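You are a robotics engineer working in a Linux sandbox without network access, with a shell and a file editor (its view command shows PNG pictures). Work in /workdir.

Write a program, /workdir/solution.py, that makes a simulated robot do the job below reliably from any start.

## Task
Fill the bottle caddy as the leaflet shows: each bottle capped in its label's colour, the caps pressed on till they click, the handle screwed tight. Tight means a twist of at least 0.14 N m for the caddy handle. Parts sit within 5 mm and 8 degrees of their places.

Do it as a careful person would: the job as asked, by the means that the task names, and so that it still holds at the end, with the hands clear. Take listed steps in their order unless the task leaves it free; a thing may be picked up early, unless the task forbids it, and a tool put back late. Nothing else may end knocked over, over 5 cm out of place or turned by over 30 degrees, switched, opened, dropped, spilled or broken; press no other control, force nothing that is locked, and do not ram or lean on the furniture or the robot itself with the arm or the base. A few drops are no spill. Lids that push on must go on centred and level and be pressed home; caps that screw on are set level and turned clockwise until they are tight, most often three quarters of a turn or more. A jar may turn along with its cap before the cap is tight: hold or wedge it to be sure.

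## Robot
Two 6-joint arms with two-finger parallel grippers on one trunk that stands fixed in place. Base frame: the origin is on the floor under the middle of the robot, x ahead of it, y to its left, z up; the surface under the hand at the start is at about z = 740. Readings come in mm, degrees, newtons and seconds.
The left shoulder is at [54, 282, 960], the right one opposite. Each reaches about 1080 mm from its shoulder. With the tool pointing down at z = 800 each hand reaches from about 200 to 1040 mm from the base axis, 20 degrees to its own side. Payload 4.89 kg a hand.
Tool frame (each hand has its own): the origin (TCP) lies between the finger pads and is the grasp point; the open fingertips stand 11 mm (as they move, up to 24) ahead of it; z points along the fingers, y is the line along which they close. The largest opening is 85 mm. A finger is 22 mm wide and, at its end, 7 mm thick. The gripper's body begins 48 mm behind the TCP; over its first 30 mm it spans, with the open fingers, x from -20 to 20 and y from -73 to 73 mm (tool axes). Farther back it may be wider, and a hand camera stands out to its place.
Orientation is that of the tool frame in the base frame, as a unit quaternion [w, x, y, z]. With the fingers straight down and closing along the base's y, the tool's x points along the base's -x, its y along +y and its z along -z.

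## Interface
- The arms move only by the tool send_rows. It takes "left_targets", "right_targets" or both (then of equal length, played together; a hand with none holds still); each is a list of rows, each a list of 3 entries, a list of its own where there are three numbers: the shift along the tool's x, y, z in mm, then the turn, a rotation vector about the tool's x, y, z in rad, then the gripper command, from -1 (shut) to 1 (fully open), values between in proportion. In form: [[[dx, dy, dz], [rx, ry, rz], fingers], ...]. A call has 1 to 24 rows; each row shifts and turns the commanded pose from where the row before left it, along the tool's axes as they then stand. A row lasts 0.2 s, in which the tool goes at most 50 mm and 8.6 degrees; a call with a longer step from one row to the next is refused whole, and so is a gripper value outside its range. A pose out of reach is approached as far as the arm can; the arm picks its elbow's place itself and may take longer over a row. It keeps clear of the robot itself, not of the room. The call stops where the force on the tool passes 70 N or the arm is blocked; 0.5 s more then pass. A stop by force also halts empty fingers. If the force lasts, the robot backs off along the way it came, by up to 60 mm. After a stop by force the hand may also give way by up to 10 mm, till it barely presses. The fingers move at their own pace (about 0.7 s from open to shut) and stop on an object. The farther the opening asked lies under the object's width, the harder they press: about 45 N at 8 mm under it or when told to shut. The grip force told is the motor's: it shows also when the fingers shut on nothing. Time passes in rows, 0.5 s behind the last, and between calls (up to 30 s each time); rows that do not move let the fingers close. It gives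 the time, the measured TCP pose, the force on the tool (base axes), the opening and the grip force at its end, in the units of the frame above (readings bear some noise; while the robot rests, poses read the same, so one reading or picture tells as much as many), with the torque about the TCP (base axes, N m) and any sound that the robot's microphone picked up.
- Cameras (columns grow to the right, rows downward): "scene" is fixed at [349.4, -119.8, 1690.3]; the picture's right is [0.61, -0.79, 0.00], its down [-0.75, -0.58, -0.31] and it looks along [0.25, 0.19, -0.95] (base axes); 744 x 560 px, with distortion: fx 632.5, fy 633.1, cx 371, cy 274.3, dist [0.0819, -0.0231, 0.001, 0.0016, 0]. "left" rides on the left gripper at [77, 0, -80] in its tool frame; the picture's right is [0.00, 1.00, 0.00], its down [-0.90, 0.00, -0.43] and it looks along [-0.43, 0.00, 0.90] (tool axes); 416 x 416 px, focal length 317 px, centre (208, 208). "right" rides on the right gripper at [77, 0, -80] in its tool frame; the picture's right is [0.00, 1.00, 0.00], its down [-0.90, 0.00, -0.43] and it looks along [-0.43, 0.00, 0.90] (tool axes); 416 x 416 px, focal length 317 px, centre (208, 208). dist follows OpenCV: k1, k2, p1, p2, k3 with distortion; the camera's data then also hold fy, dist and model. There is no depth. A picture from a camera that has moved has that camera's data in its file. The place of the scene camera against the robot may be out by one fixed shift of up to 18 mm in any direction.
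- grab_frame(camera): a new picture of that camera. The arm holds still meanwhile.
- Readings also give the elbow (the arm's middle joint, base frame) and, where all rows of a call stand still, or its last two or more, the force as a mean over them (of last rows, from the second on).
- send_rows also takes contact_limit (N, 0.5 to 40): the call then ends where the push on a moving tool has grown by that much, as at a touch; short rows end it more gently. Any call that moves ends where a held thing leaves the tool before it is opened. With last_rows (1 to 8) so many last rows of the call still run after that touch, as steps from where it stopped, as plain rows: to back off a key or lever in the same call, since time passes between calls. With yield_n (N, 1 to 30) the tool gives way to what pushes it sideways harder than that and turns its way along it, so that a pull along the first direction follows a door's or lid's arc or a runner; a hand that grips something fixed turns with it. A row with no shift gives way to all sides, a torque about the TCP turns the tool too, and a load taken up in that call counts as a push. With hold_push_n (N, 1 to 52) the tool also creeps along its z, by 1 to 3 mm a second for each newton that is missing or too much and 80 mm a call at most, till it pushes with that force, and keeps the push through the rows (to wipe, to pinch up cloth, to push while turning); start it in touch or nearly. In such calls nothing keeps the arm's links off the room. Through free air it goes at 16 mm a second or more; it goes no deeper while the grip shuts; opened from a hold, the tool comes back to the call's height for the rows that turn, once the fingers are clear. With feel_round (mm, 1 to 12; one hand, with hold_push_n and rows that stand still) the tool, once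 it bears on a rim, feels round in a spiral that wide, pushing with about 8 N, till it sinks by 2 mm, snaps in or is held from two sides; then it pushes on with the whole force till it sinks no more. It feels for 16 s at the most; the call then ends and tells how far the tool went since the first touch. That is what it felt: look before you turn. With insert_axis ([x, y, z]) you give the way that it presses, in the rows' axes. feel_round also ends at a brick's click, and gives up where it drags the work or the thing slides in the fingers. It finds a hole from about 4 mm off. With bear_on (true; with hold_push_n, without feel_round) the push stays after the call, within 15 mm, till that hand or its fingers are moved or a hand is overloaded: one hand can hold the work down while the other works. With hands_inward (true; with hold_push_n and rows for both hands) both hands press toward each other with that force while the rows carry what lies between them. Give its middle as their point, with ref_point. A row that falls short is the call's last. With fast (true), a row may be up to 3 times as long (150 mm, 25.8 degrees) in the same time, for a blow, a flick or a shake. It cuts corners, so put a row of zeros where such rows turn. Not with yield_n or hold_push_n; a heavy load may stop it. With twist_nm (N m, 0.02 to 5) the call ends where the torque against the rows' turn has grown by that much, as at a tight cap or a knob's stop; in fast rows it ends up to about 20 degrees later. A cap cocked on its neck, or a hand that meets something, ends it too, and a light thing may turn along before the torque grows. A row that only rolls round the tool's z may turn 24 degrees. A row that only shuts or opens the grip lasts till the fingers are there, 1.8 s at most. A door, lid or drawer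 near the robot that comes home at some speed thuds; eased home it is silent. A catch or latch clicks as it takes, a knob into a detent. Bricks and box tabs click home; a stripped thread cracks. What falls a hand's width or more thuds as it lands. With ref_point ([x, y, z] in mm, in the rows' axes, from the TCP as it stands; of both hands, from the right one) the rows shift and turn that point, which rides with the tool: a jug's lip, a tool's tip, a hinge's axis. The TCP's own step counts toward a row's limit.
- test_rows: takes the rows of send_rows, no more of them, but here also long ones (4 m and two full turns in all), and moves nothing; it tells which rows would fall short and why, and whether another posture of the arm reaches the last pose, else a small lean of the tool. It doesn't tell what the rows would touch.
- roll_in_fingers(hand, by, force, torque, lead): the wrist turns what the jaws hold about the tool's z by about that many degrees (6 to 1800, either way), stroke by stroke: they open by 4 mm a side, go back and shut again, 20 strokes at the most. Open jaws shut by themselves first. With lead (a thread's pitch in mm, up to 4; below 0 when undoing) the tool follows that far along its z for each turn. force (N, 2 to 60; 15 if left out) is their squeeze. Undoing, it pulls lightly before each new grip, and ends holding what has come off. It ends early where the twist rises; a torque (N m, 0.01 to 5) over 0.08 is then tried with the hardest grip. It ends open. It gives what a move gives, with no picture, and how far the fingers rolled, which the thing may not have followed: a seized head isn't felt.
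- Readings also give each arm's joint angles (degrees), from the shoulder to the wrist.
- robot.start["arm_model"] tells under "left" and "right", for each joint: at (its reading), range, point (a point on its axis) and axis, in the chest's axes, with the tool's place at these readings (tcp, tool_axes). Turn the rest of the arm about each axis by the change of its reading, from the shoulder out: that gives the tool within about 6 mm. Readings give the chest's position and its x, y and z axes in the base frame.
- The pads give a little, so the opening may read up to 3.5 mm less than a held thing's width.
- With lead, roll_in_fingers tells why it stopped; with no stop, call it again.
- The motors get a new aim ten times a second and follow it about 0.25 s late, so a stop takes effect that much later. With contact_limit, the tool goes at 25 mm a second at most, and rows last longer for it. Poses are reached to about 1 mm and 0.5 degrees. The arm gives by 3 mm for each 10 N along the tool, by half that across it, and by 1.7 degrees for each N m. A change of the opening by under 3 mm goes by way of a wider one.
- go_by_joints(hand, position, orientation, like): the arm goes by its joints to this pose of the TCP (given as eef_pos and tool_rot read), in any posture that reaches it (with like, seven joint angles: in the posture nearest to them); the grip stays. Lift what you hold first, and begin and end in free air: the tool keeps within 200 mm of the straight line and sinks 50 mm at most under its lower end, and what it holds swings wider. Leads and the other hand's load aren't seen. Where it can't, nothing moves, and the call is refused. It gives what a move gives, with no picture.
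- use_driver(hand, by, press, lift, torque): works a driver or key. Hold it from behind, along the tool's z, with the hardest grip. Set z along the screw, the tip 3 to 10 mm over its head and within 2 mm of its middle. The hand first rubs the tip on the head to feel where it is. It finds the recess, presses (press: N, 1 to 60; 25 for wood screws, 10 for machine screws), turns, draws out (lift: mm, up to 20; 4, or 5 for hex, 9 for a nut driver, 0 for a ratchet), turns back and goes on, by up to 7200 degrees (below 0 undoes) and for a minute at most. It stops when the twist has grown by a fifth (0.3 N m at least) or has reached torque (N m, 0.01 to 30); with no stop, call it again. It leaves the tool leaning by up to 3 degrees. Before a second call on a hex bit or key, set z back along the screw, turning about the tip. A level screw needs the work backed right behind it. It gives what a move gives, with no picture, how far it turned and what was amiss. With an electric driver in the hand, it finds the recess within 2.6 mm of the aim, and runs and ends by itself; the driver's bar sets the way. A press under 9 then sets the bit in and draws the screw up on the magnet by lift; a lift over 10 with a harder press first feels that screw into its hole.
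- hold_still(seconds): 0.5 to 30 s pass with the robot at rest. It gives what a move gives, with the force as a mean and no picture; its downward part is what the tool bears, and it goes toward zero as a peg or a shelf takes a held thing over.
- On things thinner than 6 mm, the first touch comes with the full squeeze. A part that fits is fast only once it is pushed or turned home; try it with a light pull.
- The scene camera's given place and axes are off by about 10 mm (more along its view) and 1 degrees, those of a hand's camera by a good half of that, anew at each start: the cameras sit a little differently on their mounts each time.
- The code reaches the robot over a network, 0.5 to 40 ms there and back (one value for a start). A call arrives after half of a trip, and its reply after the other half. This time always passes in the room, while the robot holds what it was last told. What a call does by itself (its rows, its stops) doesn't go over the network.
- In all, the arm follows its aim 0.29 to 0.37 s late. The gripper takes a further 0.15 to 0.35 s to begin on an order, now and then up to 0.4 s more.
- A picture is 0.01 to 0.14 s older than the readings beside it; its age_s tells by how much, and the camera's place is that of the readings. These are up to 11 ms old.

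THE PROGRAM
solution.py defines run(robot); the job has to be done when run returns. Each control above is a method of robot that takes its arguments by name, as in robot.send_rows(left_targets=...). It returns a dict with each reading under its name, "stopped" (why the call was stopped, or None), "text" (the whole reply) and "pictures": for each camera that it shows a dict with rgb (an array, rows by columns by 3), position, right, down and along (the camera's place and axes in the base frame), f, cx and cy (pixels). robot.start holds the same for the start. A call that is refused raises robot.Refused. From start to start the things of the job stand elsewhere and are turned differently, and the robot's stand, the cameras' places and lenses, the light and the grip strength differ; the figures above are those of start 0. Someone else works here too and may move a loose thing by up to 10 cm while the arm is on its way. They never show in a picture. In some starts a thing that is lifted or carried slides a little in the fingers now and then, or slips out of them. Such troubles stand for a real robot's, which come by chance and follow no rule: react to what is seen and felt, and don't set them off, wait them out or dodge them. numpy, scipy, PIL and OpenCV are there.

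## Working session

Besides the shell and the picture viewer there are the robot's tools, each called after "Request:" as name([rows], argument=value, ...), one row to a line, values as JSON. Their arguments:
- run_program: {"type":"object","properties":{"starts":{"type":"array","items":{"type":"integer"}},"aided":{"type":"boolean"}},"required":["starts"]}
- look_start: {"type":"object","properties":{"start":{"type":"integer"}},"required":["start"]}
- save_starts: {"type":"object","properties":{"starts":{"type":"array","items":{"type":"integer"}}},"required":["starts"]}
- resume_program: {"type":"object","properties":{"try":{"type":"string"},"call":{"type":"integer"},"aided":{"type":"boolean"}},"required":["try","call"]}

Start 0 reads:
clock: 0.0
left_eef_pos: [492.0, 268.4, 1064.9]
left_tool_rot: [0.0, 0.0, 1.0, 0.0]
left_force: [-0.1, -0.1, 1.6]
left_wrist_torque: [0.01, 0.02, 0.0]
left_width: 85.3
left_gripper_force: 0.1
left_joint angles: [2.3, -6.3, 0.0, 107.4, 101.1, 90.0, 2.3]
left_elbow: [13.8, 417.4, 1381.6]
right_eef_pos: [583.9, -278.8, 1102.5]
right_tool_rot: [0.0, 0.0, 1.0, 0.0]
right_force: [-0.4, -0.1, 0.4]
right_wrist_torque: [-0.01, -0.03, -0.01]
right_width: 85.3
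right_gripper_force: 0.0
right_joint angles: [0.8, 4.8, 0.0, 90.9, 95.7, 90.0, 0.8]
right_elbow: [99.3, -413.7, 1382.6]
chest position: [-0.1, -0.2, 959.7]
chest axes: [[1.0, 0.0, 0.0], [0.0, 1.0, 0.0], [0.0, 0.0, 1.0]]
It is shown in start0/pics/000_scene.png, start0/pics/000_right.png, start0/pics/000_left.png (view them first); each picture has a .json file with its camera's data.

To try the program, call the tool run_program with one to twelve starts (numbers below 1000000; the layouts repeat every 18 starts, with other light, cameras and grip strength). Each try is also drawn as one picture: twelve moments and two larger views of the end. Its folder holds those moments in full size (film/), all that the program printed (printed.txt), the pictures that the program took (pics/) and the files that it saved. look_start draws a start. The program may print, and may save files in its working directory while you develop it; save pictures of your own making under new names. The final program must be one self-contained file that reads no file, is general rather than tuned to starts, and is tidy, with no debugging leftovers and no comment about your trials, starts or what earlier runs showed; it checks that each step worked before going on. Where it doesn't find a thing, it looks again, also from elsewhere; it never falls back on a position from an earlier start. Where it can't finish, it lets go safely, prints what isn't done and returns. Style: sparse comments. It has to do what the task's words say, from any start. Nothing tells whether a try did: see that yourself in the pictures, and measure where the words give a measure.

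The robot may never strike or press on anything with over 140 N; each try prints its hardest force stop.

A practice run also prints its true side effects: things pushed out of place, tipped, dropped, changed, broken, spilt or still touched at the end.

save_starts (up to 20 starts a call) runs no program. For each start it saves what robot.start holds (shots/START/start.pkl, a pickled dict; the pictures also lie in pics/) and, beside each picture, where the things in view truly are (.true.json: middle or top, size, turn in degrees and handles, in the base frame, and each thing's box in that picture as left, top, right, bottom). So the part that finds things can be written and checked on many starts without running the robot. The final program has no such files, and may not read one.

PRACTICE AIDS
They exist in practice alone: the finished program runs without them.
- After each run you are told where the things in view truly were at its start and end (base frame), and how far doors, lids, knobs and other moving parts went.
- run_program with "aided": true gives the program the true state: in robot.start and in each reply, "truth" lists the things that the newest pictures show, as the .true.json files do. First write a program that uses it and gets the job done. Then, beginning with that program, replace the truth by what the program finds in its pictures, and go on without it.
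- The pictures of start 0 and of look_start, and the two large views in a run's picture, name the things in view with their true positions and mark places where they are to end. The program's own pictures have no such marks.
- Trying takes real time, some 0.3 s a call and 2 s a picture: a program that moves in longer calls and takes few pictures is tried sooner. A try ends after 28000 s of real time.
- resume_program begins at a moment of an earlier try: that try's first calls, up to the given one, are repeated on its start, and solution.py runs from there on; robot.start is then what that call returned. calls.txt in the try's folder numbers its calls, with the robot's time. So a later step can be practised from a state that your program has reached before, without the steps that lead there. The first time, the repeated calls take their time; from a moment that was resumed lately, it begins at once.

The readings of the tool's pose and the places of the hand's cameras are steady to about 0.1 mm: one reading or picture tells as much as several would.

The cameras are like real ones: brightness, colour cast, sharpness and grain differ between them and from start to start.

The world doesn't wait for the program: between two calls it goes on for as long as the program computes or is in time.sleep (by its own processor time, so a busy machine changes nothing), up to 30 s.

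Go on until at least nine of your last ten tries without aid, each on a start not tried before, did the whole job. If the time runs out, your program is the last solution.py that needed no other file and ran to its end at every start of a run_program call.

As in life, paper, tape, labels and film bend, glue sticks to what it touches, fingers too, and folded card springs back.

```bash
cd /workdir; ls -laR . | head -50; for f in start0/pics/*.json; do echo $f; cat $f; echo; done; nproc; free -g; python3 -c "import cv2, scipy, numpy; print(cv2.__version__, scipy.__version__, numpy.__version__)"
```

```text
.:
total 16
drwxr-xr-x  4 agent agent 4096 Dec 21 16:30 .
drwxr-xr-x 22 root  root  4096 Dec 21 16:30 ..
drwxr-xr-x  2 agent agent 4096 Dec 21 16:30 pics
drwxr-xr-x  3 agent agent 4096 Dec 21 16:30 start0

./pics:
total 8
drwxr-xr-x 2 agent agent 4096 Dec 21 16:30 .
drwxr-xr-x 4 agent agent 4096 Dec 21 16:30 ..

./start0:
total 12
drwxr-xr-x 3 agent agent 4096 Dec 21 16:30 .
drwxr-xr-x 4 agent agent 4096 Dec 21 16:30 ..
drwxr-xr-x 2 agent agent 4096 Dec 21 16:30 pics

./start0/pics:
total 1076
drwxr-xr-x 2 agent agent   4096 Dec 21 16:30 .
drwxr-xr-x 3 agent agent   4096 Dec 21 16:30 ..
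-rw-r--r-- 1 agent agent    190 Jan  1  1970 000_left.json
-rw-r--r-- 1 agent agent 226067 Jan  1  1970 000_left.png
-rw-r--r-- 1 agent agent    194 Jan  1  1970 000_right.json
-rw-r--r-- 1 agent agent 224319 Jan  1  1970 000_right.png
-rw-r--r-- 1 agent agent    274 Jan  1  1970 000_scene.json
-rw-r--r-- 1 agent agent 626583 Jan  1  1970 000_scene.png
start0/pics/000_left.json
{"position": [415.3, 267.0, 1144.7], "right": [-0.0006, 1.0, 0.0], "down": [0.9026, 0.0005, 0.4306], "along": [0.4306, 0.0003, -0.9026], "f": 316.6, "cx": 208.0, "cy": 208.0, "age_s": 0.027}
start0/pics/000_right.json
{"position": [507.1, -279.1, 1182.4], "right": [-0.0007, 1.0, 0.0001], "down": [0.9027, 0.0006, 0.4302], "along": [0.4302, 0.0004, -0.9027], "f": 316.6, "cx": 208.0, "cy": 208.0, "age_s": 0.046}
start0/pics/000_scene.json
{"position": [349.4, -119.8, 1690.3], "right": [0.6098, -0.7926, 0.0], "down": [-0.7531, -0.5794, -0.3117], "along": [0.2471, 0.1901, -0.9502], "f": 632.5, "cx": 371.0, "cy": 274.3, "fy": 633.1, "dist": [0.0819, -0.0231, 0.001, 0.0016, 0], "model": "radial", "age_s": 0.038}
2
               total        used        free      shared  buff/cache   available
Mem:               3           0           3           0           0           3
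Swap:              0           0           0
4.12.0 1.16.1 2.3.5
```

View /workdir/start0/pics/000_scene.png

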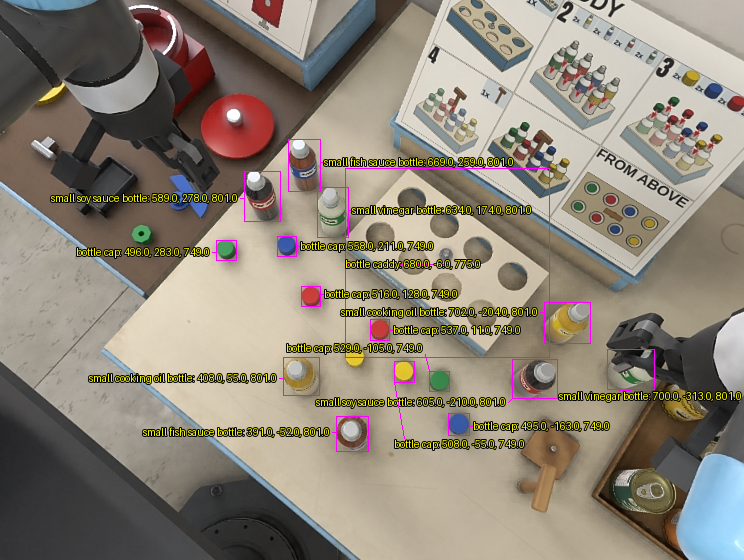

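View /workdir/start0/pics/000_right.png

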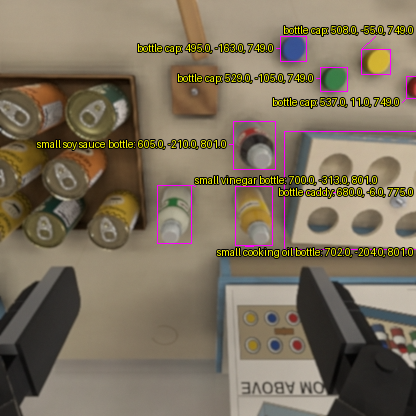

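View /workdir/start0/pics/000_left.png

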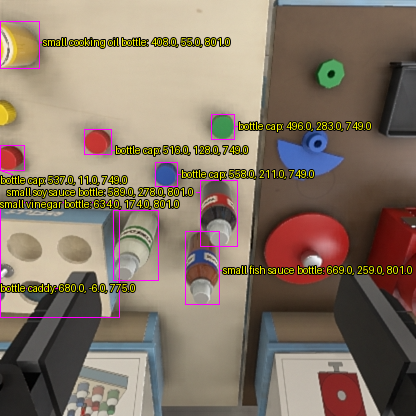

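Request:
save_starts(starts=[0,1,2,3,4,5,6,7,8,9,10,11,12,13,14,15,16,17])

```text
shots/0: start.pkl, pics/000_scene.true.json, pics/000_right.true.json, pics/000_left.true.json
shots/1: start.pkl, pics/000_scene.true.json, pics/000_right.true.json, pics/000_left.true.json
shots/2: start.pkl, pics/000_scene.true.json, pics/000_right.true.json, pics/000_left.true.json
shots/3: start.pkl, pics/000_scene.true.json, pics/000_right.true.json, pics/000_left.true.json
shots/4: start.pkl, pics/000_scene.true.json, pics/000_right.true.json, pics/000_left.true.json
shots/5: start.pkl, pics/000_scene.true.json, pics/000_right.true.json, pics/000_left.true.json
shots/6: start.pkl, pics/000_scene.true.json, pics/000_right.true.json, pics/000_left.true.json
shots/7: start.pkl, pics/000_scene.true.json, pics/000_right.true.json, pics/000_left.true.json
shots/8: start.pkl, pics/000_scene.true.json, pics/000_right.true.json, pics/000_left.true.json
shots/9: start.pkl, pics/000_scene.true.json, pics/000_right.true.json, pics/000_left.true.json
shots/10: start.pkl, pics/000_scene.true.json, pics/000_right.true.json, pics/000_left.true.json
shots/11: start.pkl, pics/000_scene.true.json, pics/000_right.true.json, pics/000_left.true.json
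shots/12: start.pkl, pics/000_scene.true.json, pics/000_right.true.json, pics/000_left.true.json
shots/13: start.pkl, pics/000_scene.true.json, pics/000_right.true.json, pics/000_left.true.json
shots/14: start.pkl, pics/000_scene.true.json, pics/000_right.true.json, pics/000_left.true.json
shots/15: start.pkl, pics/000_scene.true.json, pics/000_right.true.json, pics/000_left.true.json
shots/16: start.pkl, pics/000_scene.true.json, pics/000_right.true.json, pics/000_left.true.json
shots/17: start.pkl, pics/000_scene.true.json, pics/000_right.true.json, pics/000_left.true.json
```

Request:
look_start(start=1)

```text
clock: 0.0
left_eef_pos: [616.6, 350.1, 1085.4]
left_tool_rot: [0.0, 0.0, 1.0, 0.0]
left_force: [0.3, 1.0, 0.3]
left_wrist_torque: [-0.02, 0.02, 0.01]
left_width: 85.2
left_gripper_force: 0.0
left_joint angles: [-6.7, 7.6, 0.0, 90.3, 97.9, 90.0, -6.7]
left_elbow: [116.5, 420.2, 1382.2]
right_eef_pos: [680.1, -243.4, 1021.1]
right_tool_rot: [0.0, 0.0, 1.0, 0.0]
right_force: [-0.6, 0.3, -0.5]
right_wrist_torque: [0.0, 0.01, 0.0]
right_width: 85.4
right_gripper_force: 0.1
right_joint angles: [3.9, 20.7, 0.0, 83.2, 104.0, 90.0, 3.9]
right_elbow: [207.8, -402.9, 1357.4]
chest position: [0.1, 0.0, 960.0]
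chest axes: [[1.0, 0.0, 0.0], [0.0, 1.0, 0.0], [0.0, 0.0, 1.0]]
pictures: runs/002_start1/pics/000_scene.png, runs/002_start1/pics/000_right.png, runs/002_start1/pics/000_left.png
```

```bash
cd /workdir; ls -R shots/0; cat shots/0/pics/000_scene.true.json; echo; python3 -c "
import pickle
s=pickle.load(open('shots/0/start.pkl','rb'))
for k,v in s.items():
    if k=='pictures':
        for c,p in v.items(): print(c,{a:(b if a!='rgb' else b.shape) for a,b in p.items()})
    else: print(k,':',v)
"
```

```text
shots/0:
pics
start.pkl

shots/0/pics:
000_left.json
000_left.png
000_left.true.json
000_right.json
000_right.png
000_right.true.json
000_scene.json
000_scene.png
000_scene.true.json
{"time_s": 0.0, "things": [{"name": "bottle caddy", "centre": [680.0, -6.0, 775.0], "size": [268.0, 152.0, 71.0], "yaw": -93.0, "tilt": 0, "foot_top_z": [740.0, 811.0], "box": [345, 168, 549, 357]}, {"name": "small vinegar bottle", "centre": [634.0, 174.0, 801.0], "size": [42.0, 42.0, 122.0], "yaw": 166.0, "tilt": 0, "foot_top_z": [740.0, 862.0], "box": [317, 187, 348, 237]}, {"name": "small vinegar bottle", "centre": [700.0, -313.0, 801.0], "size": [42.0, 42.0, 122.0], "yaw": 92.0, "tilt": 0, "foot_top_z": [740.0, 862.0], "box": [607, 349, 654, 389]}, {"name": "small soy sauce bottle", "centre": [605.0, -210.0, 801.0], "size": [42.0, 42.0, 122.0], "yaw": 110.0, "tilt": 0, "foot_top_z": [740.0, 862.0], "box": [512, 359, 557, 398]}, {"name": "small soy sauce bottle", "centre": [589.0, 278.0, 801.0], "size": [42.0, 42.0, 122.0], "yaw": -104.0, "tilt": 0, "foot_top_z": [740.0, 862.0], "box": [244, 171, 280, 221]}, {"name": "small fish sauce bottle", "centre": [669.0, 259.0, 801.0], "size": [42.0, 42.0, 122.0], "yaw": 99.0, "tilt": 0, "foot_top_z": [740.0, 862.0], "box": [288, 139, 320, 191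]}, {"name": "small fish sauce bottle", "centre": [391.0, -52.0, 801.0], "size": [42.0, 42.0, 122.0], "yaw": 166.0, "tilt": 0, "foot_top_z": [740.0, 862.0], "box": [336, 416, 368, 451]}, {"name": "small cooking oil bottle", "centre": [408.0, 55.0, 801.0], "size": [42.0, 42.0, 122.0], "yaw": 58.0, "tilt": 0, "foot_top_z": [740.0, 862.0], "box": [283, 357, 319, 395]}, {"name": "small cooking oil bottle", "centre": [702.0, -204.0, 801.0], "size": [42.0, 42.0, 122.0], "yaw": -124.0, "tilt": 0, "foot_top_z": [740.0, 862.0], "box": [544, 302, 590, 343]}, {"name": "bottle cap", "centre": [496.0, 283.0, 749.0], "size": [28.0, 28.0, 18.0], "yaw": -119.0, "tilt": 0, "foot_top_z": [740.0, 758.0], "box": [216, 240, 236, 260]}, {"name": "bottle cap", "centre": [529.0, -105.0, 749.0], "size": [28.0, 28.0, 18.0], "yaw": 157.0, "tilt": 0, "foot_top_z": [740.0, 758.0], "box": [429, 371, 449, 391]}, {"name": "bottle cap", "centre": [516.0, 128.0, 749.0], "size": [28.0, 28.0, 18.0], "yaw": 172.0, "tilt": 0, "foot_top_z": [740.0, 758.0], "box": [301, 286, 320, 306]}, {"name": "bottle cap", "centre": [537.0, 11.0, 749.0], "size": [28.0, 28.0, 18.0], "yaw": 9.0, "tilt": 0, "foot_top_z": [740.0, 758.0], "box": [370, 319, 389, 340]}, {"name": "bottle cap", "centre": [495.0, -163.0, 749.0], "size": [28.0, 28.0, 18.0], "yaw": -73.0, "tilt": 0, "foot_top_z": [740.0, 758.0], "box": [448, 413, 469, 435]}, {"name": "bottle cap", "centre": [558.0, 211.0, 749.0], "size": [28.0, 28.0, 18.0], "yaw": 161.0, "tilt": 0, "foot_top_z": [740.0, 758.0], "box": [277, 236, 296, 256]}, {"name": "bottle cap", "centre": [508.0, -55.0, 749.0], "size": [28.0, 28.0, 18.0], "yaw": -95.0, "tilt": 0, "foot_top_z": [740.0, 758.0], "box": [394, 361, 414, 382]}]}
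stopped : None
text : clock: 0.0
left_eef_pos: [492.0, 268.4, 1064.9]
left_tool_rot: [0.0, 0.0, 1.0, 0.0]
left_force: [-0.1, -0.1, 1.6]
left_wrist_torque: [0.01, 0.02, 0.0]
left_width: 85.3
left_gripper_force: 0.1
left_joint angles: [2.3, -6.3, 0.0, 107.4, 101.1, 90.0, 2.3]
left_elbow: [13.8, 417.4, 1381.6]
right_eef_pos: [583.9, -278.8, 1102.5]
right_tool_rot: [0.0, 0.0, 1.0, 0.0]
right_force: [-0.4, -0.1, 0.4]
right_wrist_torque: [-0.01, -0.03, -0.01]
right_width: 85.3
right_gripper_force: 0.0
right_joint angles: [0.8, 4.8, 0.0, 90.9, 95.7, 90.0, 0.8]
right_elbow: [99.3, -413.7, 1382.6]
chest position: [-0.1, -0.2, 959.7]
chest axes: [[1.0, 0.0, 0.0], [0.0, 1.0, 0.0], [0.0, 0.0, 1.0]]
clock : 0.0
left_eef_pos : [492.0, 268.4, 1064.9]
left_tool_rot : [0.0, 0.0, 1.0, 0.0]
left_force : [-0.1, -0.1, 1.6]
left_wrist_torque : [0.01, 0.02, 0.0]
left_width : 85.3
left_gripper_force : 0.1
left_joint angles : [2.3, -6.3, 0.0, 107.4, 101.1, 90.0, 2.3]
left_elbow : [13.8, 417.4, 1381.6]
right_eef_pos : [583.9, -278.8, 1102.5]
right_tool_rot : [0.0, 0.0, 1.0, 0.0]
right_force : [-0.4, -0.1, 0.4]
right_wrist_torque : [-0.01, -0.03, -0.01]
right_width : 85.3
right_gripper_force : 0.0
right_joint angles : [0.8, 4.8, 0.0, 90.9, 95.7, 90.0, 0.8]
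right_elbow : [99.3, -413.7, 1382.6]
chest position : [-0.1, -0.2, 959.7]
chest axes : [[1.0, 0.0, 0.0], [0.0, 1.0, 0.0], [0.0, 0.0, 1.0]]
scene {'position': array([ 349.4, -119.8, 1690.3]), 'right': array([ 0.6098, -0.7926,  0.    ]), 'down': array([-0.7531, -0.5794, -0.3117]), 'along': array([ 0.2471,  0.1901, -0.9502]), 'f': 632.5, 'cx': 371.0, 'cy': 274.3, 'fy': 633.1, 'dist': array([ 0.0819, -0.0231,  0.001 ,  0.0016,  0.    ]), 'model': 'radial', 'age_s': 0.038, 'rgb': (560, 744, 3)}
right {'position': array([ 507.1, -279.1, 1182.4]), 'right': array([-7.e-04,  1.e+00,  1.e-04]), 'down': array([9.027e-01, 6.000e-04, 4.302e-01]), 'along': array([ 4.302e-01,  4.000e-04, -9.027e-01]), 'f': 316.6, 'cx': 208.0, 'cy': 208.0, 'age_s': 0.046, 'rgb': (416, 416, 3)}
left {'position': array([ 415.3,  267. , 1144.7]), 'right': array([-6.e-04,  1.e+00,  0.e+00]), 'down': array([9.026e-01, 5.000e-04, 4.306e-01]), 'along': array([ 4.306e-01,  3.000e-04, -9.026e-01]), 'f': 316.6, 'cx': 208.0, 'cy': 208.0, 'age_s': 0.027, 'rgb': (416, 416, 3)}
arm_model : {'left': {'at': [2.33, -6.31, 0.0, 107.4, 101.09, 90.0, 2.33], 'range': [[-170.0, 170.0], [-95.0, 112.0], [0.0, 0.0], [2.0, 164.0], [-66.0, 273.0], [-170.0, 170.0], [-175.0, 175.0]], 'point': [[60.0, 420.0, 0.0], [54.4, 282.1, 0.0], [54.4, 282.1, 0.0], [13.0, 414.9, 422.4], [397.4, 399.3, 347.0], [392.2, 272.4, 347.0], [492.2, 268.3, 247.0]], 'axis': [[0.0, 0.0, -1.0], [0.0406, 0.9992, 0.0], [0.0, 0.0, 0.0], [0.0406, 0.9992, 0.0], [-0.0406, -0.9992, 0.0], [0.9992, -0.0406, 0.0], [0.0001, 0.0, 1.0]], 'slides': [False, False, False, False, False, False, False], 'tcp': [492.1, 268.3, 105.0], 'tool_axes': [[-1.0, 0.0, 0.0001], [0.0, 1.0, 0.0], [-0.0001, 0.0, -1.0]]}, 'right': {'at': [0.78, 4.82, 0.0, 90.91, 95.72, 90.0, 0.78], 'range':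 [[-170.0, 170.0], [-95.0, 112.0], [0.0, 0.0], [2.0, 164.0], [-66.0, 273.0], [-170.0, 170.0], [-175.0, 175.0]], 'point': [[60.0, -420.0, 0.0], [58.1, -282.0, 0.0], [58.1, -282.0, 0.0], [95.6, -412.5, 423.5], [485.6, -407.2, 384.4], [483.9, -280.2, 384.4], [583.9, -278.9, 284.4]], 'axis': [[0.0, 0.0, 1.0], [-0.0136, 0.9999, 0.0], [0.0, 0.0, 0.0], [-0.0136, 0.9999, 0.0], [0.0136, -0.9999, 0.0], [-0.9999, -0.0136, 0.0], [0.0, 0.0, -1.0]], 'slides': [False, False, False, False, False, False, False], 'tcp': [583.9, -278.9, 142.3], 'tool_axes': [[-1.0, 0.0, 0.0], [0.0, 1.0, 0.0], [0.0, 0.0, -1.0]]}}
```

View /workdir/runs/002_start1/pics/000_scene.png

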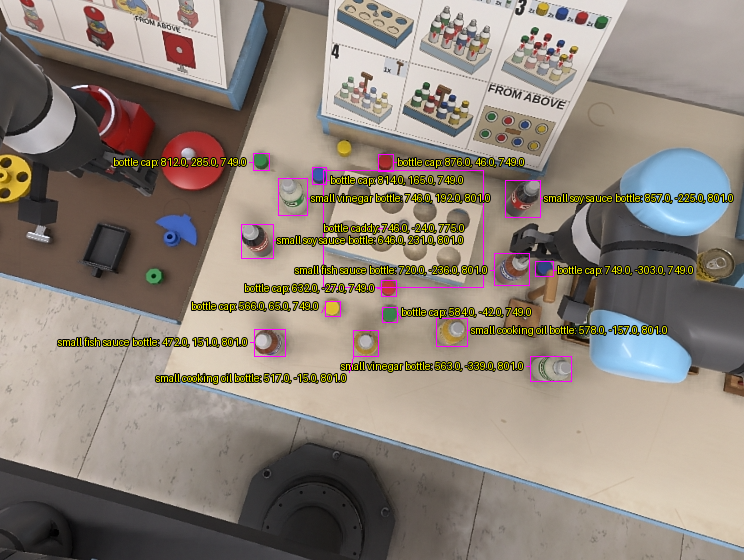

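```bash
cd /workdir; mkdir -p v; cat > mont.py <<'E'
import pickle,cv2,numpy as np,sys
def load(i): return pickle.load(open(f'shots/{i}/start.pkl','rb'))
if __name__=='__main__':
  for g in range(3):
    ims=[load(i)['pictures']['scene']['rgb'] for i in range(g*6,g*6+6)]
    m=np.vstack([np.hstack(ims[0:2]),np.hstack(ims[2:4]),np.hstack(ims[4:6])])
    cv2.imwrite(f'v/m{g}.png',m[...,::-1])
  im=load(0)['pictures']['scene']['rgb']
  cv2.imwrite('v/leaf0.png',cv2.resize(im[0:300,380:744,::-1],None,fx=3.5,fy=3.5,interpolation=cv2.INTER_CUBIC))
E
python3 mont.py
```

```text
(no output)
```

View /workdir/v/m0.png

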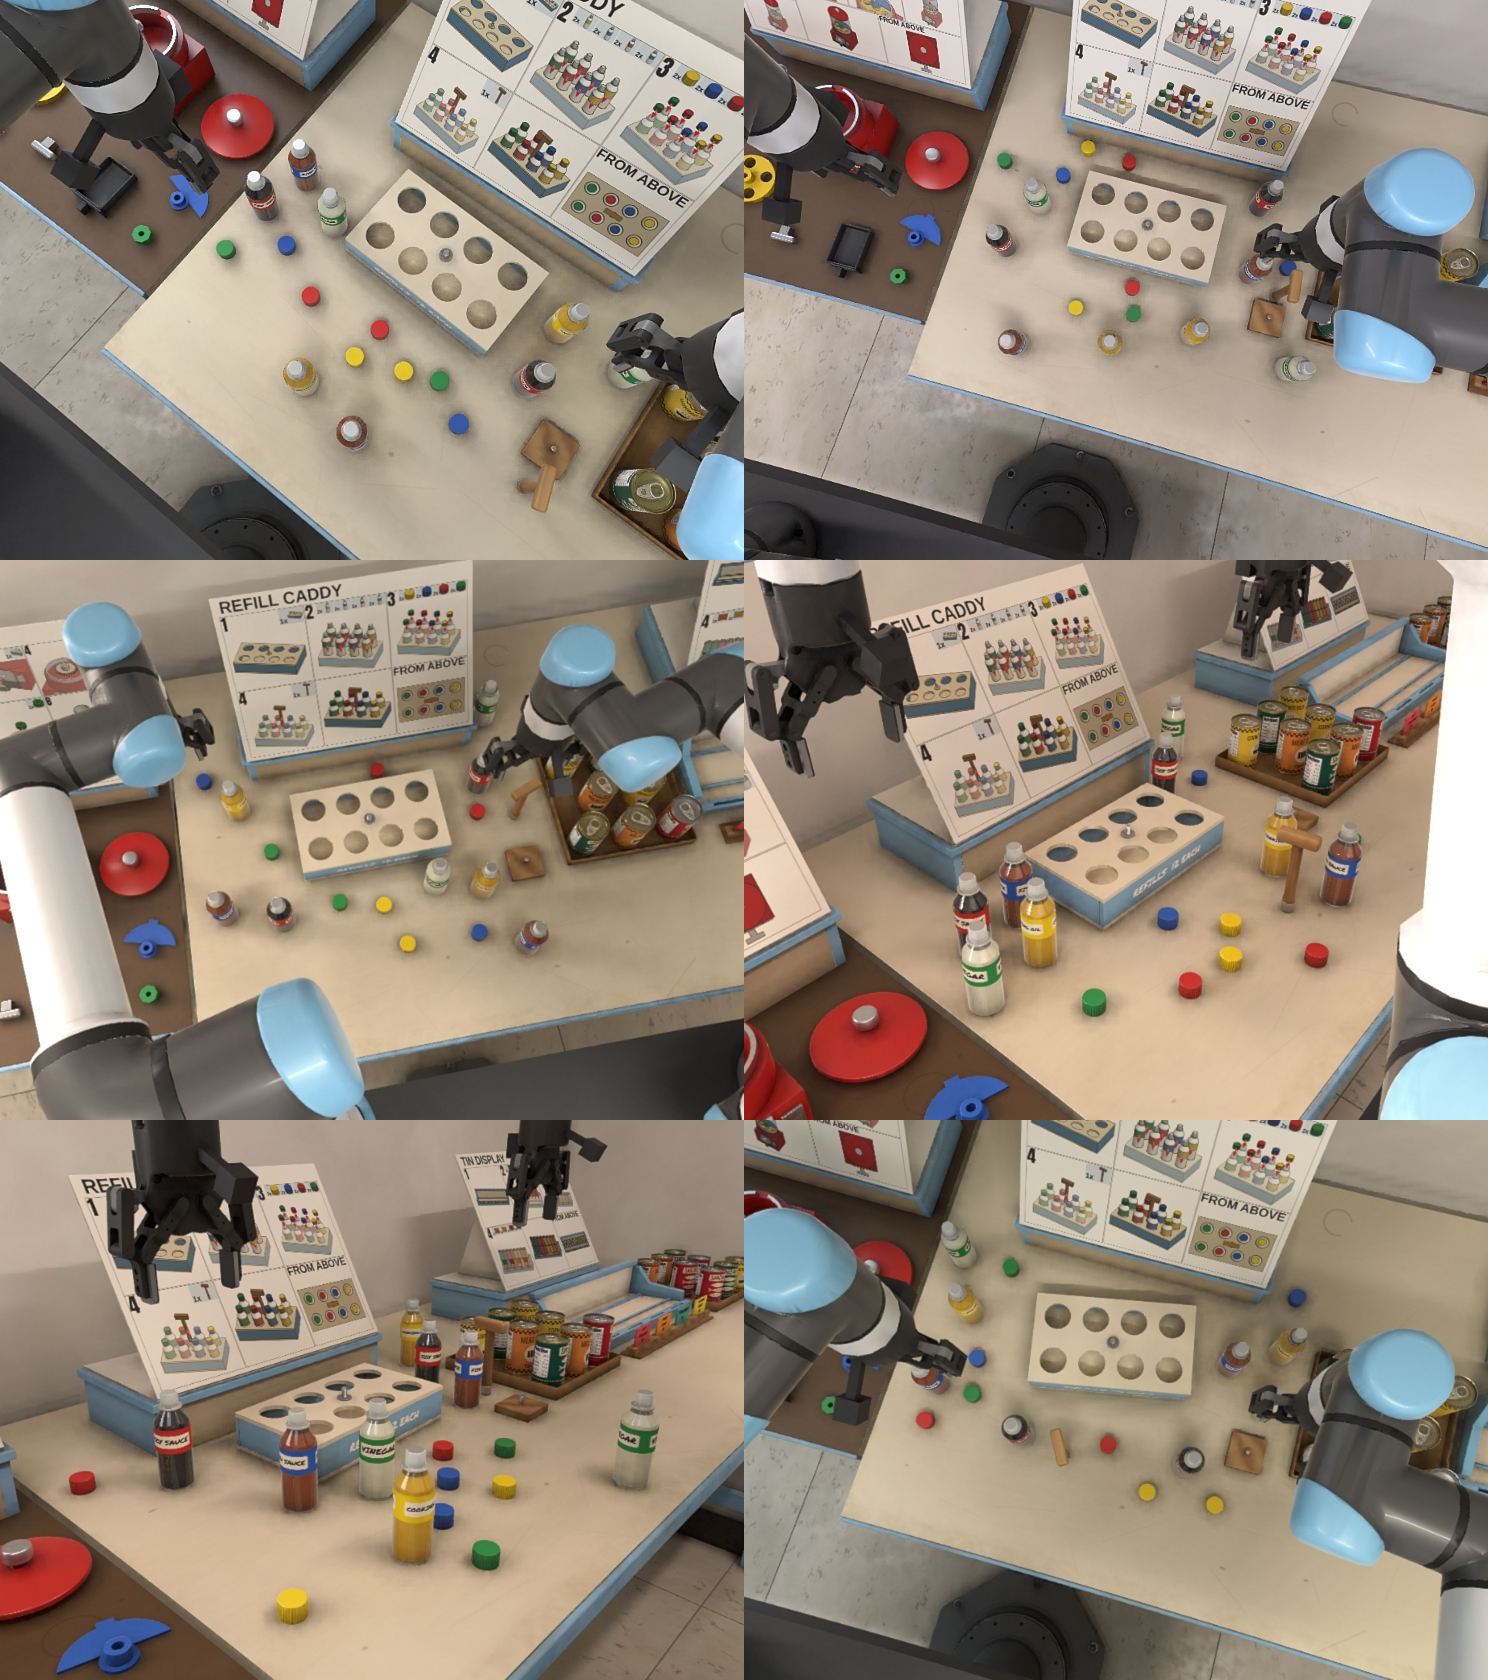

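View /workdir/v/leaf0.png

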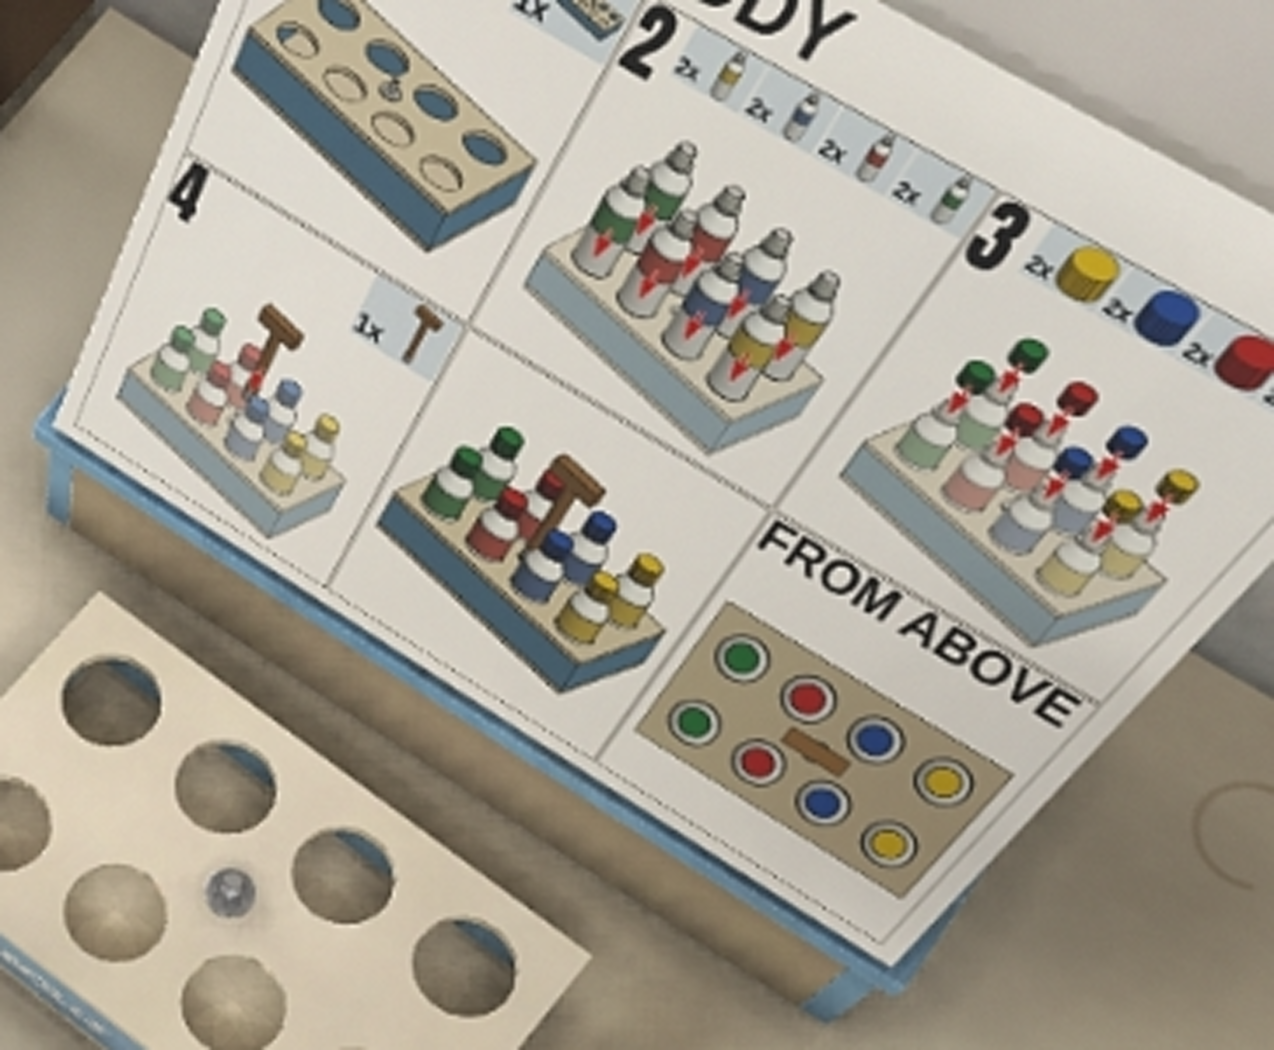

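View /workdir/v/m1.png

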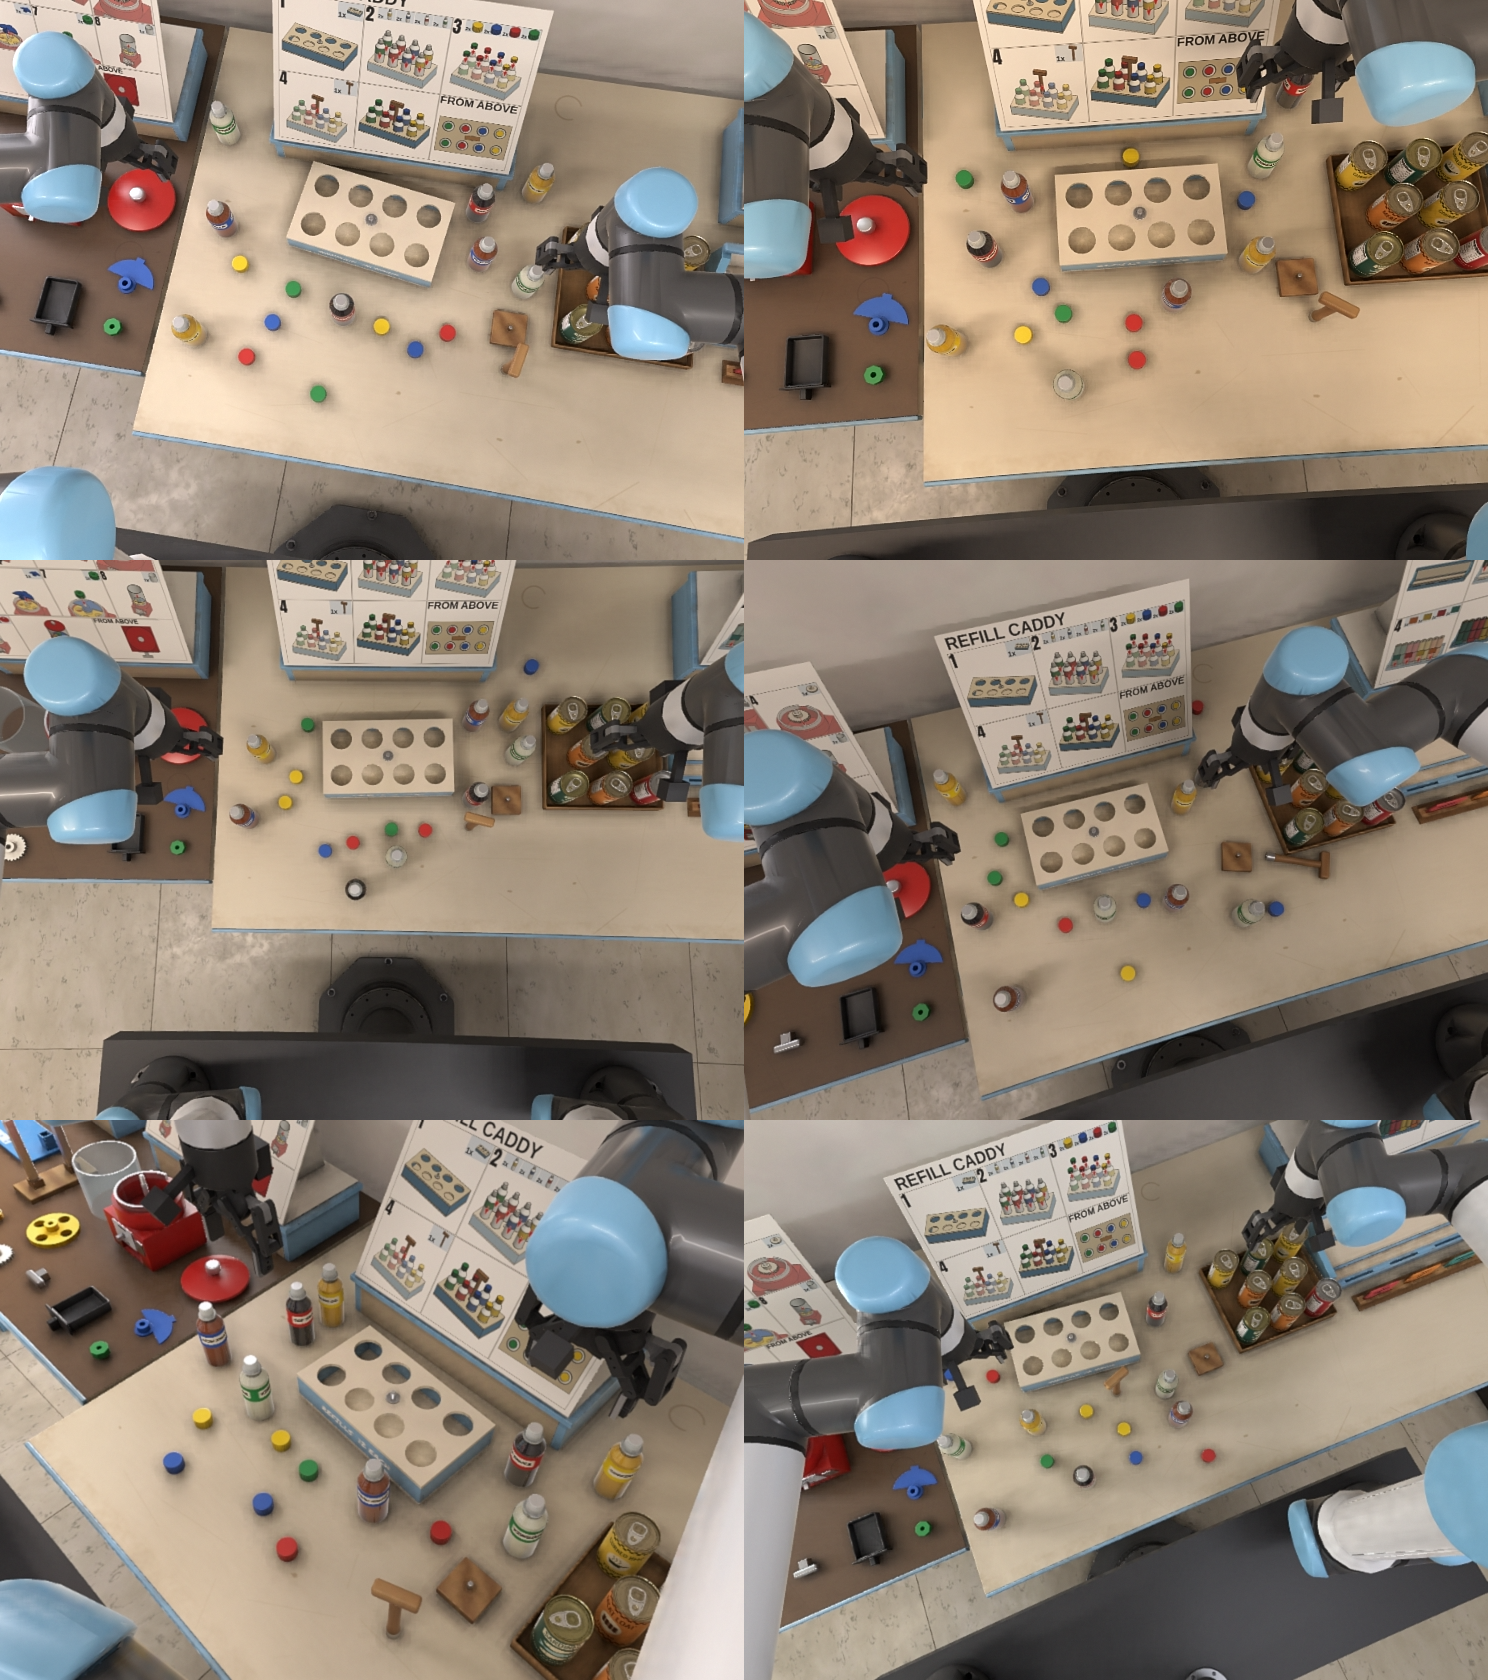

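View /workdir/v/m2.png

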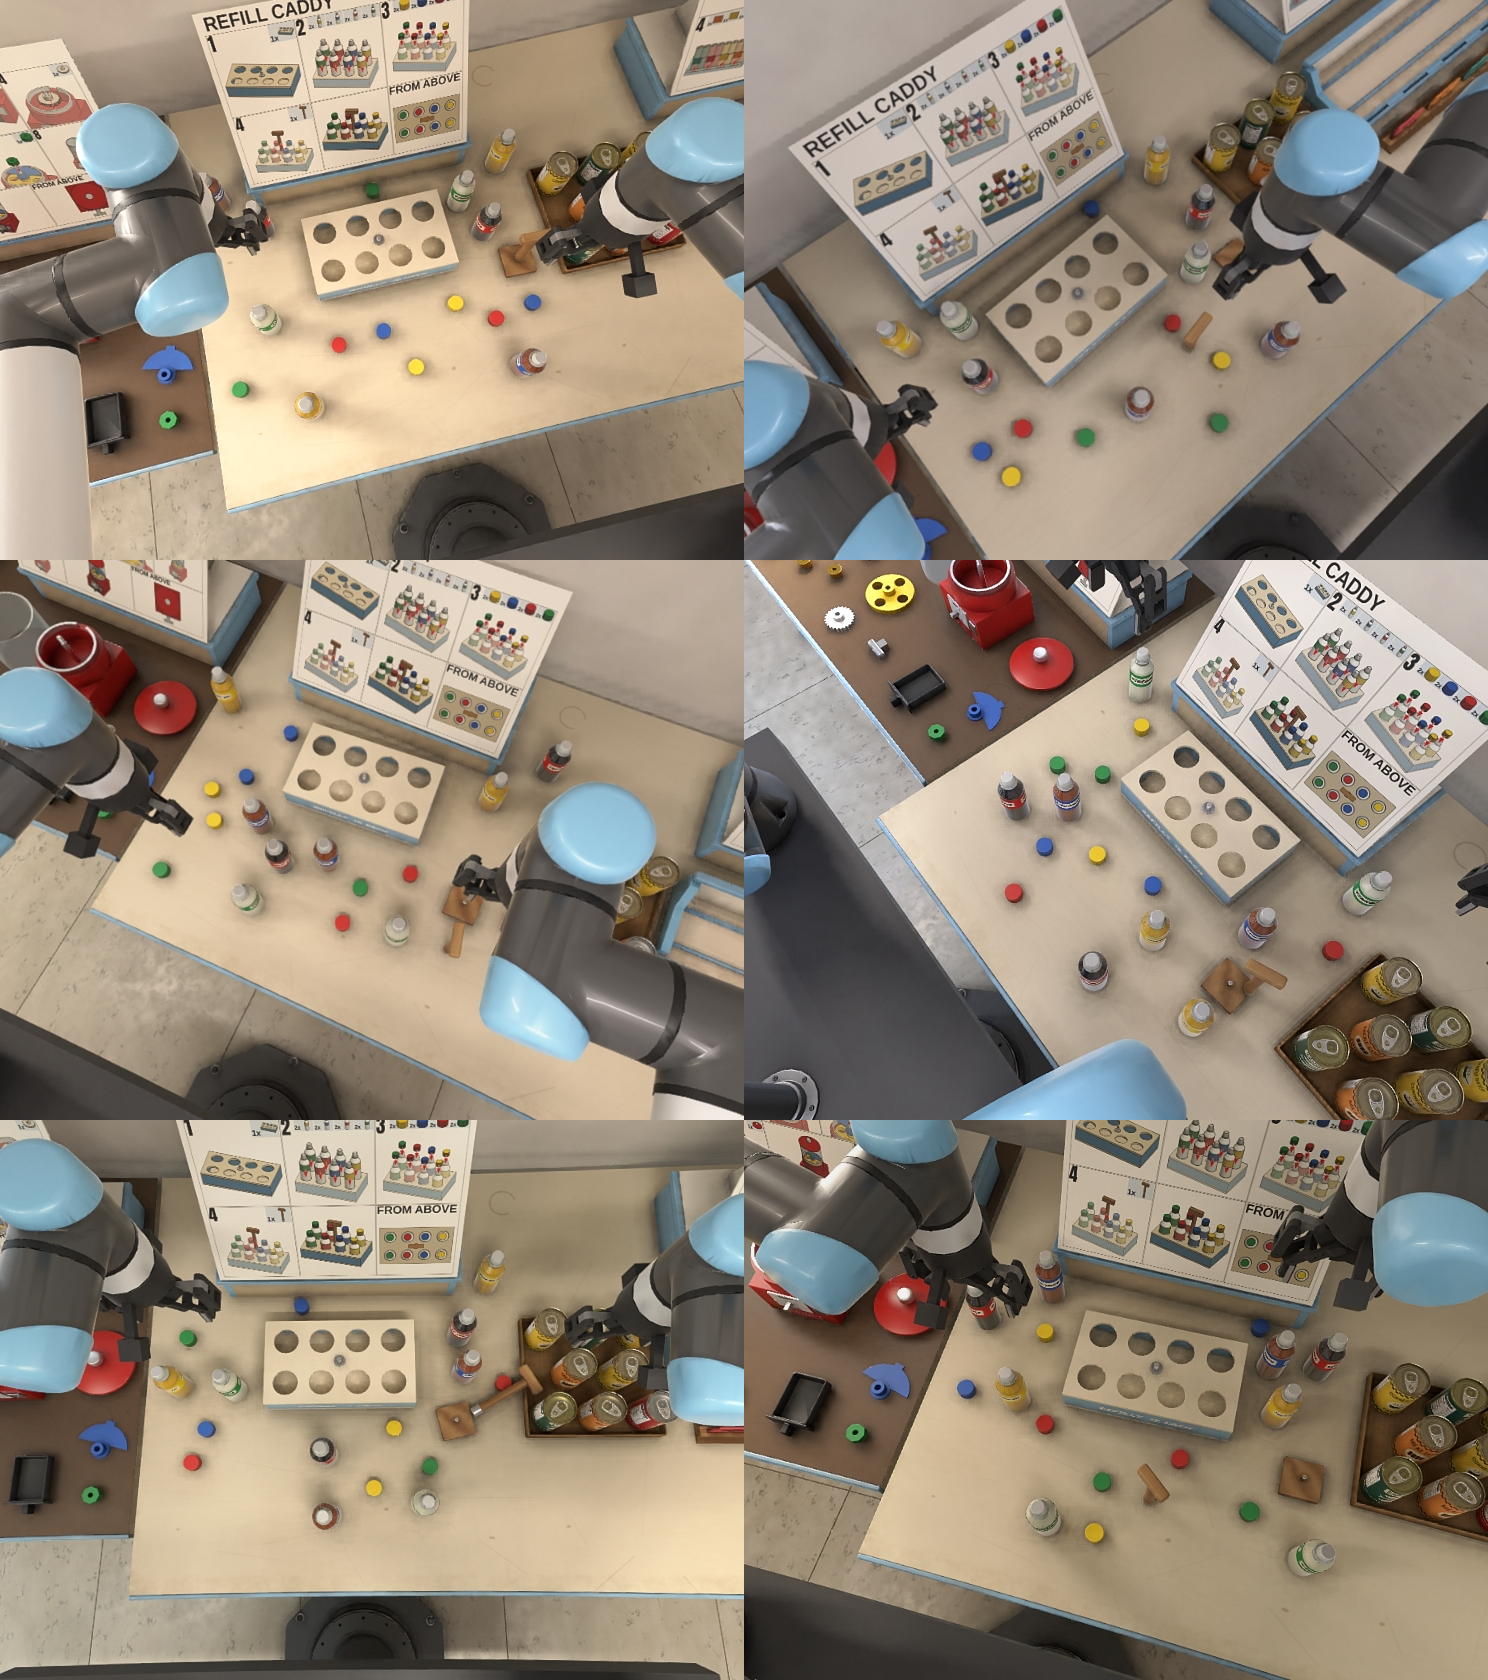

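```bash
cd /workdir; cat > t.py <<'E'
import json,pickle,numpy as np
for i in range(18):
    s=pickle.load(open(f'shots/{i}/start.pkl','rb'))
    th={}
    for c in ['scene','left','right']:
        for t in json.load(open(f'shots/{i}/pics/000_{c}.true.json'))['things']:
            th[(t['name'],tuple(t['centre']))]=t
    print(i,'L',s['left_eef_pos'],'R',s['right_eef_pos'],'cam',s['pictures']['scene']['position'],len(th))
    b=np.array([k[1] for k in th if k[0].endswith('bottle')]); c=np.array([k[1] for k in th if k[0]=='bottle cap'])
    print('   bottles',len(b),b.min(0),b.max(0),'caps',len(c),c.min(0),c.max(0))
    for k,t in th.items():
        if not(k[0].endswith('bottle') or k[0]=='bottle cap'): print('    ',k,t['size'],t['yaw'],{a:b for a,b in t.items() if a not in('name','centre','size','yaw','box','tilt','foot_top_z')})
E
python3 t.py
```

```text
0 L [492.0, 268.4, 1064.9] R [583.9, -278.8, 1102.5] cam [ 349.4 -119.8 1690.3] 16
   bottles 8 [ 391. -313.  801.] [702. 278. 801.] caps 7 [ 495. -163.  749.] [558. 283. 749.]
     ('bottle caddy', (680.0, -6.0, 775.0)) [268.0, 152.0, 71.0] -93.0 {}
1 L [616.6, 350.1, 1085.4] R [680.1, -243.4, 1021.1] cam [ 455.3  -34.7 1730.5] 16
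   bottles 8 [ 472. -339.  801.] [857. 231. 801.] caps 7 [ 566. -303.  749.] [876. 285. 749.]
     ('bottle caddy', (746.0, -24.0, 775.0)) [268.0, 152.0, 71.0] -90.0 {}
2 L [643.6, 418.9, 1082.6] R [551.9, -98.9, 1037.4] cam [ 107.7  217.9 2054.9] 16
   bottles 8 [ 351. -133.  801.] [808. 412. 801.] caps 7 [384. -74. 749.] [766. 422. 749.]
     ('bottle caddy', (613.0, 131.0, 775.0)) [268.0, 152.0, 71.0] -89.0 {}
3 L [626.8, 463.2, 1085.3] R [546.1, -126.8, 1042.8] cam [  56.2  754.2 1404.3] 16
   bottles 8 [ 354. -242.  801.] [781. 395. 801.] caps 7 [ 315. -197.  749.] [686. 316. 749.]
     ('bottle caddy', (622.0, 74.0, 775.0)) [268.0, 152.0, 71.0] -91.0 {}
4 L [685.2, 275.8, 1009.4] R [673.1, -356.9, 1016.7] cam [  99.9  659.3 1174.1] 16
   bottles 8 [ 381. -288.  801.] [858. 255. 801.] caps 7 [417. -93. 749.] [854. 338. 749.]
     ('bottle caddy', (737.0, 10.0, 775.0)) [268.0, 152.0, 71.0] -87.0 {}
5 L [545.8, 127.6, 1080.6] R [610.5, -346.9, 1006.9] cam [ 435.  -160.  1806.7] 16
   bottles 8 [ 524. -353.  801.] [800. 228. 801.] caps 7 [ 497. -357.  749.] [883. 197. 749.]
     ('bottle caddy', (706.0, -73.0, 775.0)) [268.0, 152.0, 71.0] -79.0 {}
6 L [677.8, 426.5, 1040.0] R [632.8, -232.7, 1032.3] cam [ 306.6   23.9 2088.6] 16
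   bottles 8 [ 495. -202.  801.] [881. 383. 801.] caps 7 [428. -79. 749.] [604. 262. 749.]
     ('bottle caddy', (741.0, 86.0, 775.0)) [268.0, 152.0, 71.0] -98.0 {}
7 L [582.0, 296.0, 1042.1] R [671.8, -216.7, 1049.3] cam [ 283.    29.6 1782.5] 16
   bottles 8 [ 344. -312.  801.] [817. 281. 801.] caps 7 [ 378. -217.  749.] [725. 257. 749.]
     ('bottle caddy', (609.0, -34.0, 775.0)) [268.0, 152.0, 71.0] -90.0 {}
8 L [653.2, 331.6, 1081.3] R [663.9, -332.5, 1089.1] cam [ 456.6   22.5 1856.8] 16
   bottles 8 [ 452. -254.  801.] [815. 309. 801.] caps 7 [ 532. -289.  749.] [935. 211. 749.]
     ('bottle caddy', (726.0, 17.0, 775.0)) [268.0, 152.0, 71.0] -88.0 {}
9 L [542.4, 370.5, 1097.3] R [579.9, -129.7, 1010.2] cam [ 303.3  163.1 1761.8] 16
   bottles 8 [ 359. -159.  801.] [793. 368. 801.] caps 7 [ 341. -200.  749.] [858. 326. 749.]
     ('bottle caddy', (619.0, 109.0, 775.0)) [268.0, 152.0, 71.0] -91.0 {}
10 L [510.8, 230.8, 1048.3] R [598.4, -181.9, 1077.3] cam [ 174.9 -333.9 1572.1] 16
   bottles 8 [ 491. -229.  801.] [754. 360. 801.] caps 7 [ 342. -109.  749.] [698. 373. 749.]
     ('bottle caddy', (624.0, 70.0, 775.0)) [268.0, 152.0, 71.0] -93.0 {}
11 L [539.2, 153.3, 1081.1] R [591.0, -416.8, 1009.2] cam [ 249.1   23.1 1797.5] 16
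   bottles 8 [ 346. -314.  801.] [739. 286. 801.] caps 7 [ 295. -197.  749.] [736. 257. 749.]
     ('bottle caddy', (639.0, -21.0, 775.0)) [268.0, 152.0, 71.0] -96.0 {}
12 L [655.1, 363.8, 1034.3] R [546.5, -124.5, 1025.6] cam [ 374.1  211.5 1723.4] 16
   bottles 8 [ 428. -157.  801.] [879. 408. 801.] caps 7 [ 506. -136.  749.] [833. 426. 749.]
     ('bottle caddy', (710.0, 120.0, 775.0)) [268.0, 152.0, 71.0] -90.0 {}
13 L [650.5, 297.9, 1003.8] R [529.2, -184.8, 1000.3] cam [ 440.6  145.8 1722.4] 16
   bottles 8 [ 444. -290.  801.] [842. 244. 801.] caps 7 [ 412. -152.  749.] [839. 250. 749.]
     ('bottle caddy', (713.0, -21.0, 775.0)) [268.0, 152.0, 71.0] -88.0 {}
14 L [513.6, 224.4, 1030.2] R [575.3, -262.9, 1098.1] cam [ 384.7 -166.6 1795.9] 16
   bottles 8 [ 488. -290.  801.] [956. 348. 801.] caps 7 [ 478. -126.  749.] [828. 297. 749.]
     ('bottle caddy', (780.0, 23.0, 775.0)) [268.0, 152.0, 71.0] -86.0 {}
15 L [619.4, 178.4, 1096.6] R [677.7, -408.5, 1037.0] cam [ 250.8 -268.7 1719.2] 16
   bottles 8 [ 336. -286.  801.] [738. 245. 801.] caps 7 [ 317. -317.  749.] [649. 216. 749.]
     ('bottle caddy', (646.0, -28.0, 775.0)) [268.0, 152.0, 71.0] -90.0 {}
16 L [655.6, 221.5, 1048.6] R [629.4, -368.0, 996.3] cam [ 382.9  -38.2 1743.1] 16
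   bottles 8 [ 392. -255.  801.] [824. 315. 801.] caps 7 [ 439. -276.  749.] [781. 307. 749.]
     ('bottle caddy', (660.0, 20.0, 775.0)) [268.0, 152.0, 71.0] -90.0 {}
17 L [539.4, 151.8, 1003.6] R [630.4, -251.7, 1075.2] cam [ 210.5 -109.9 1672.5] 16
   bottles 8 [ 331. -355.  801.] [712. 225. 801.] caps 7 [ 333. -268.  749.] [737. 215. 749.]
     ('bottle caddy', (598.0, -78.0, 775.0)) [268.0, 152.0, 71.0] -88.0 {}
```

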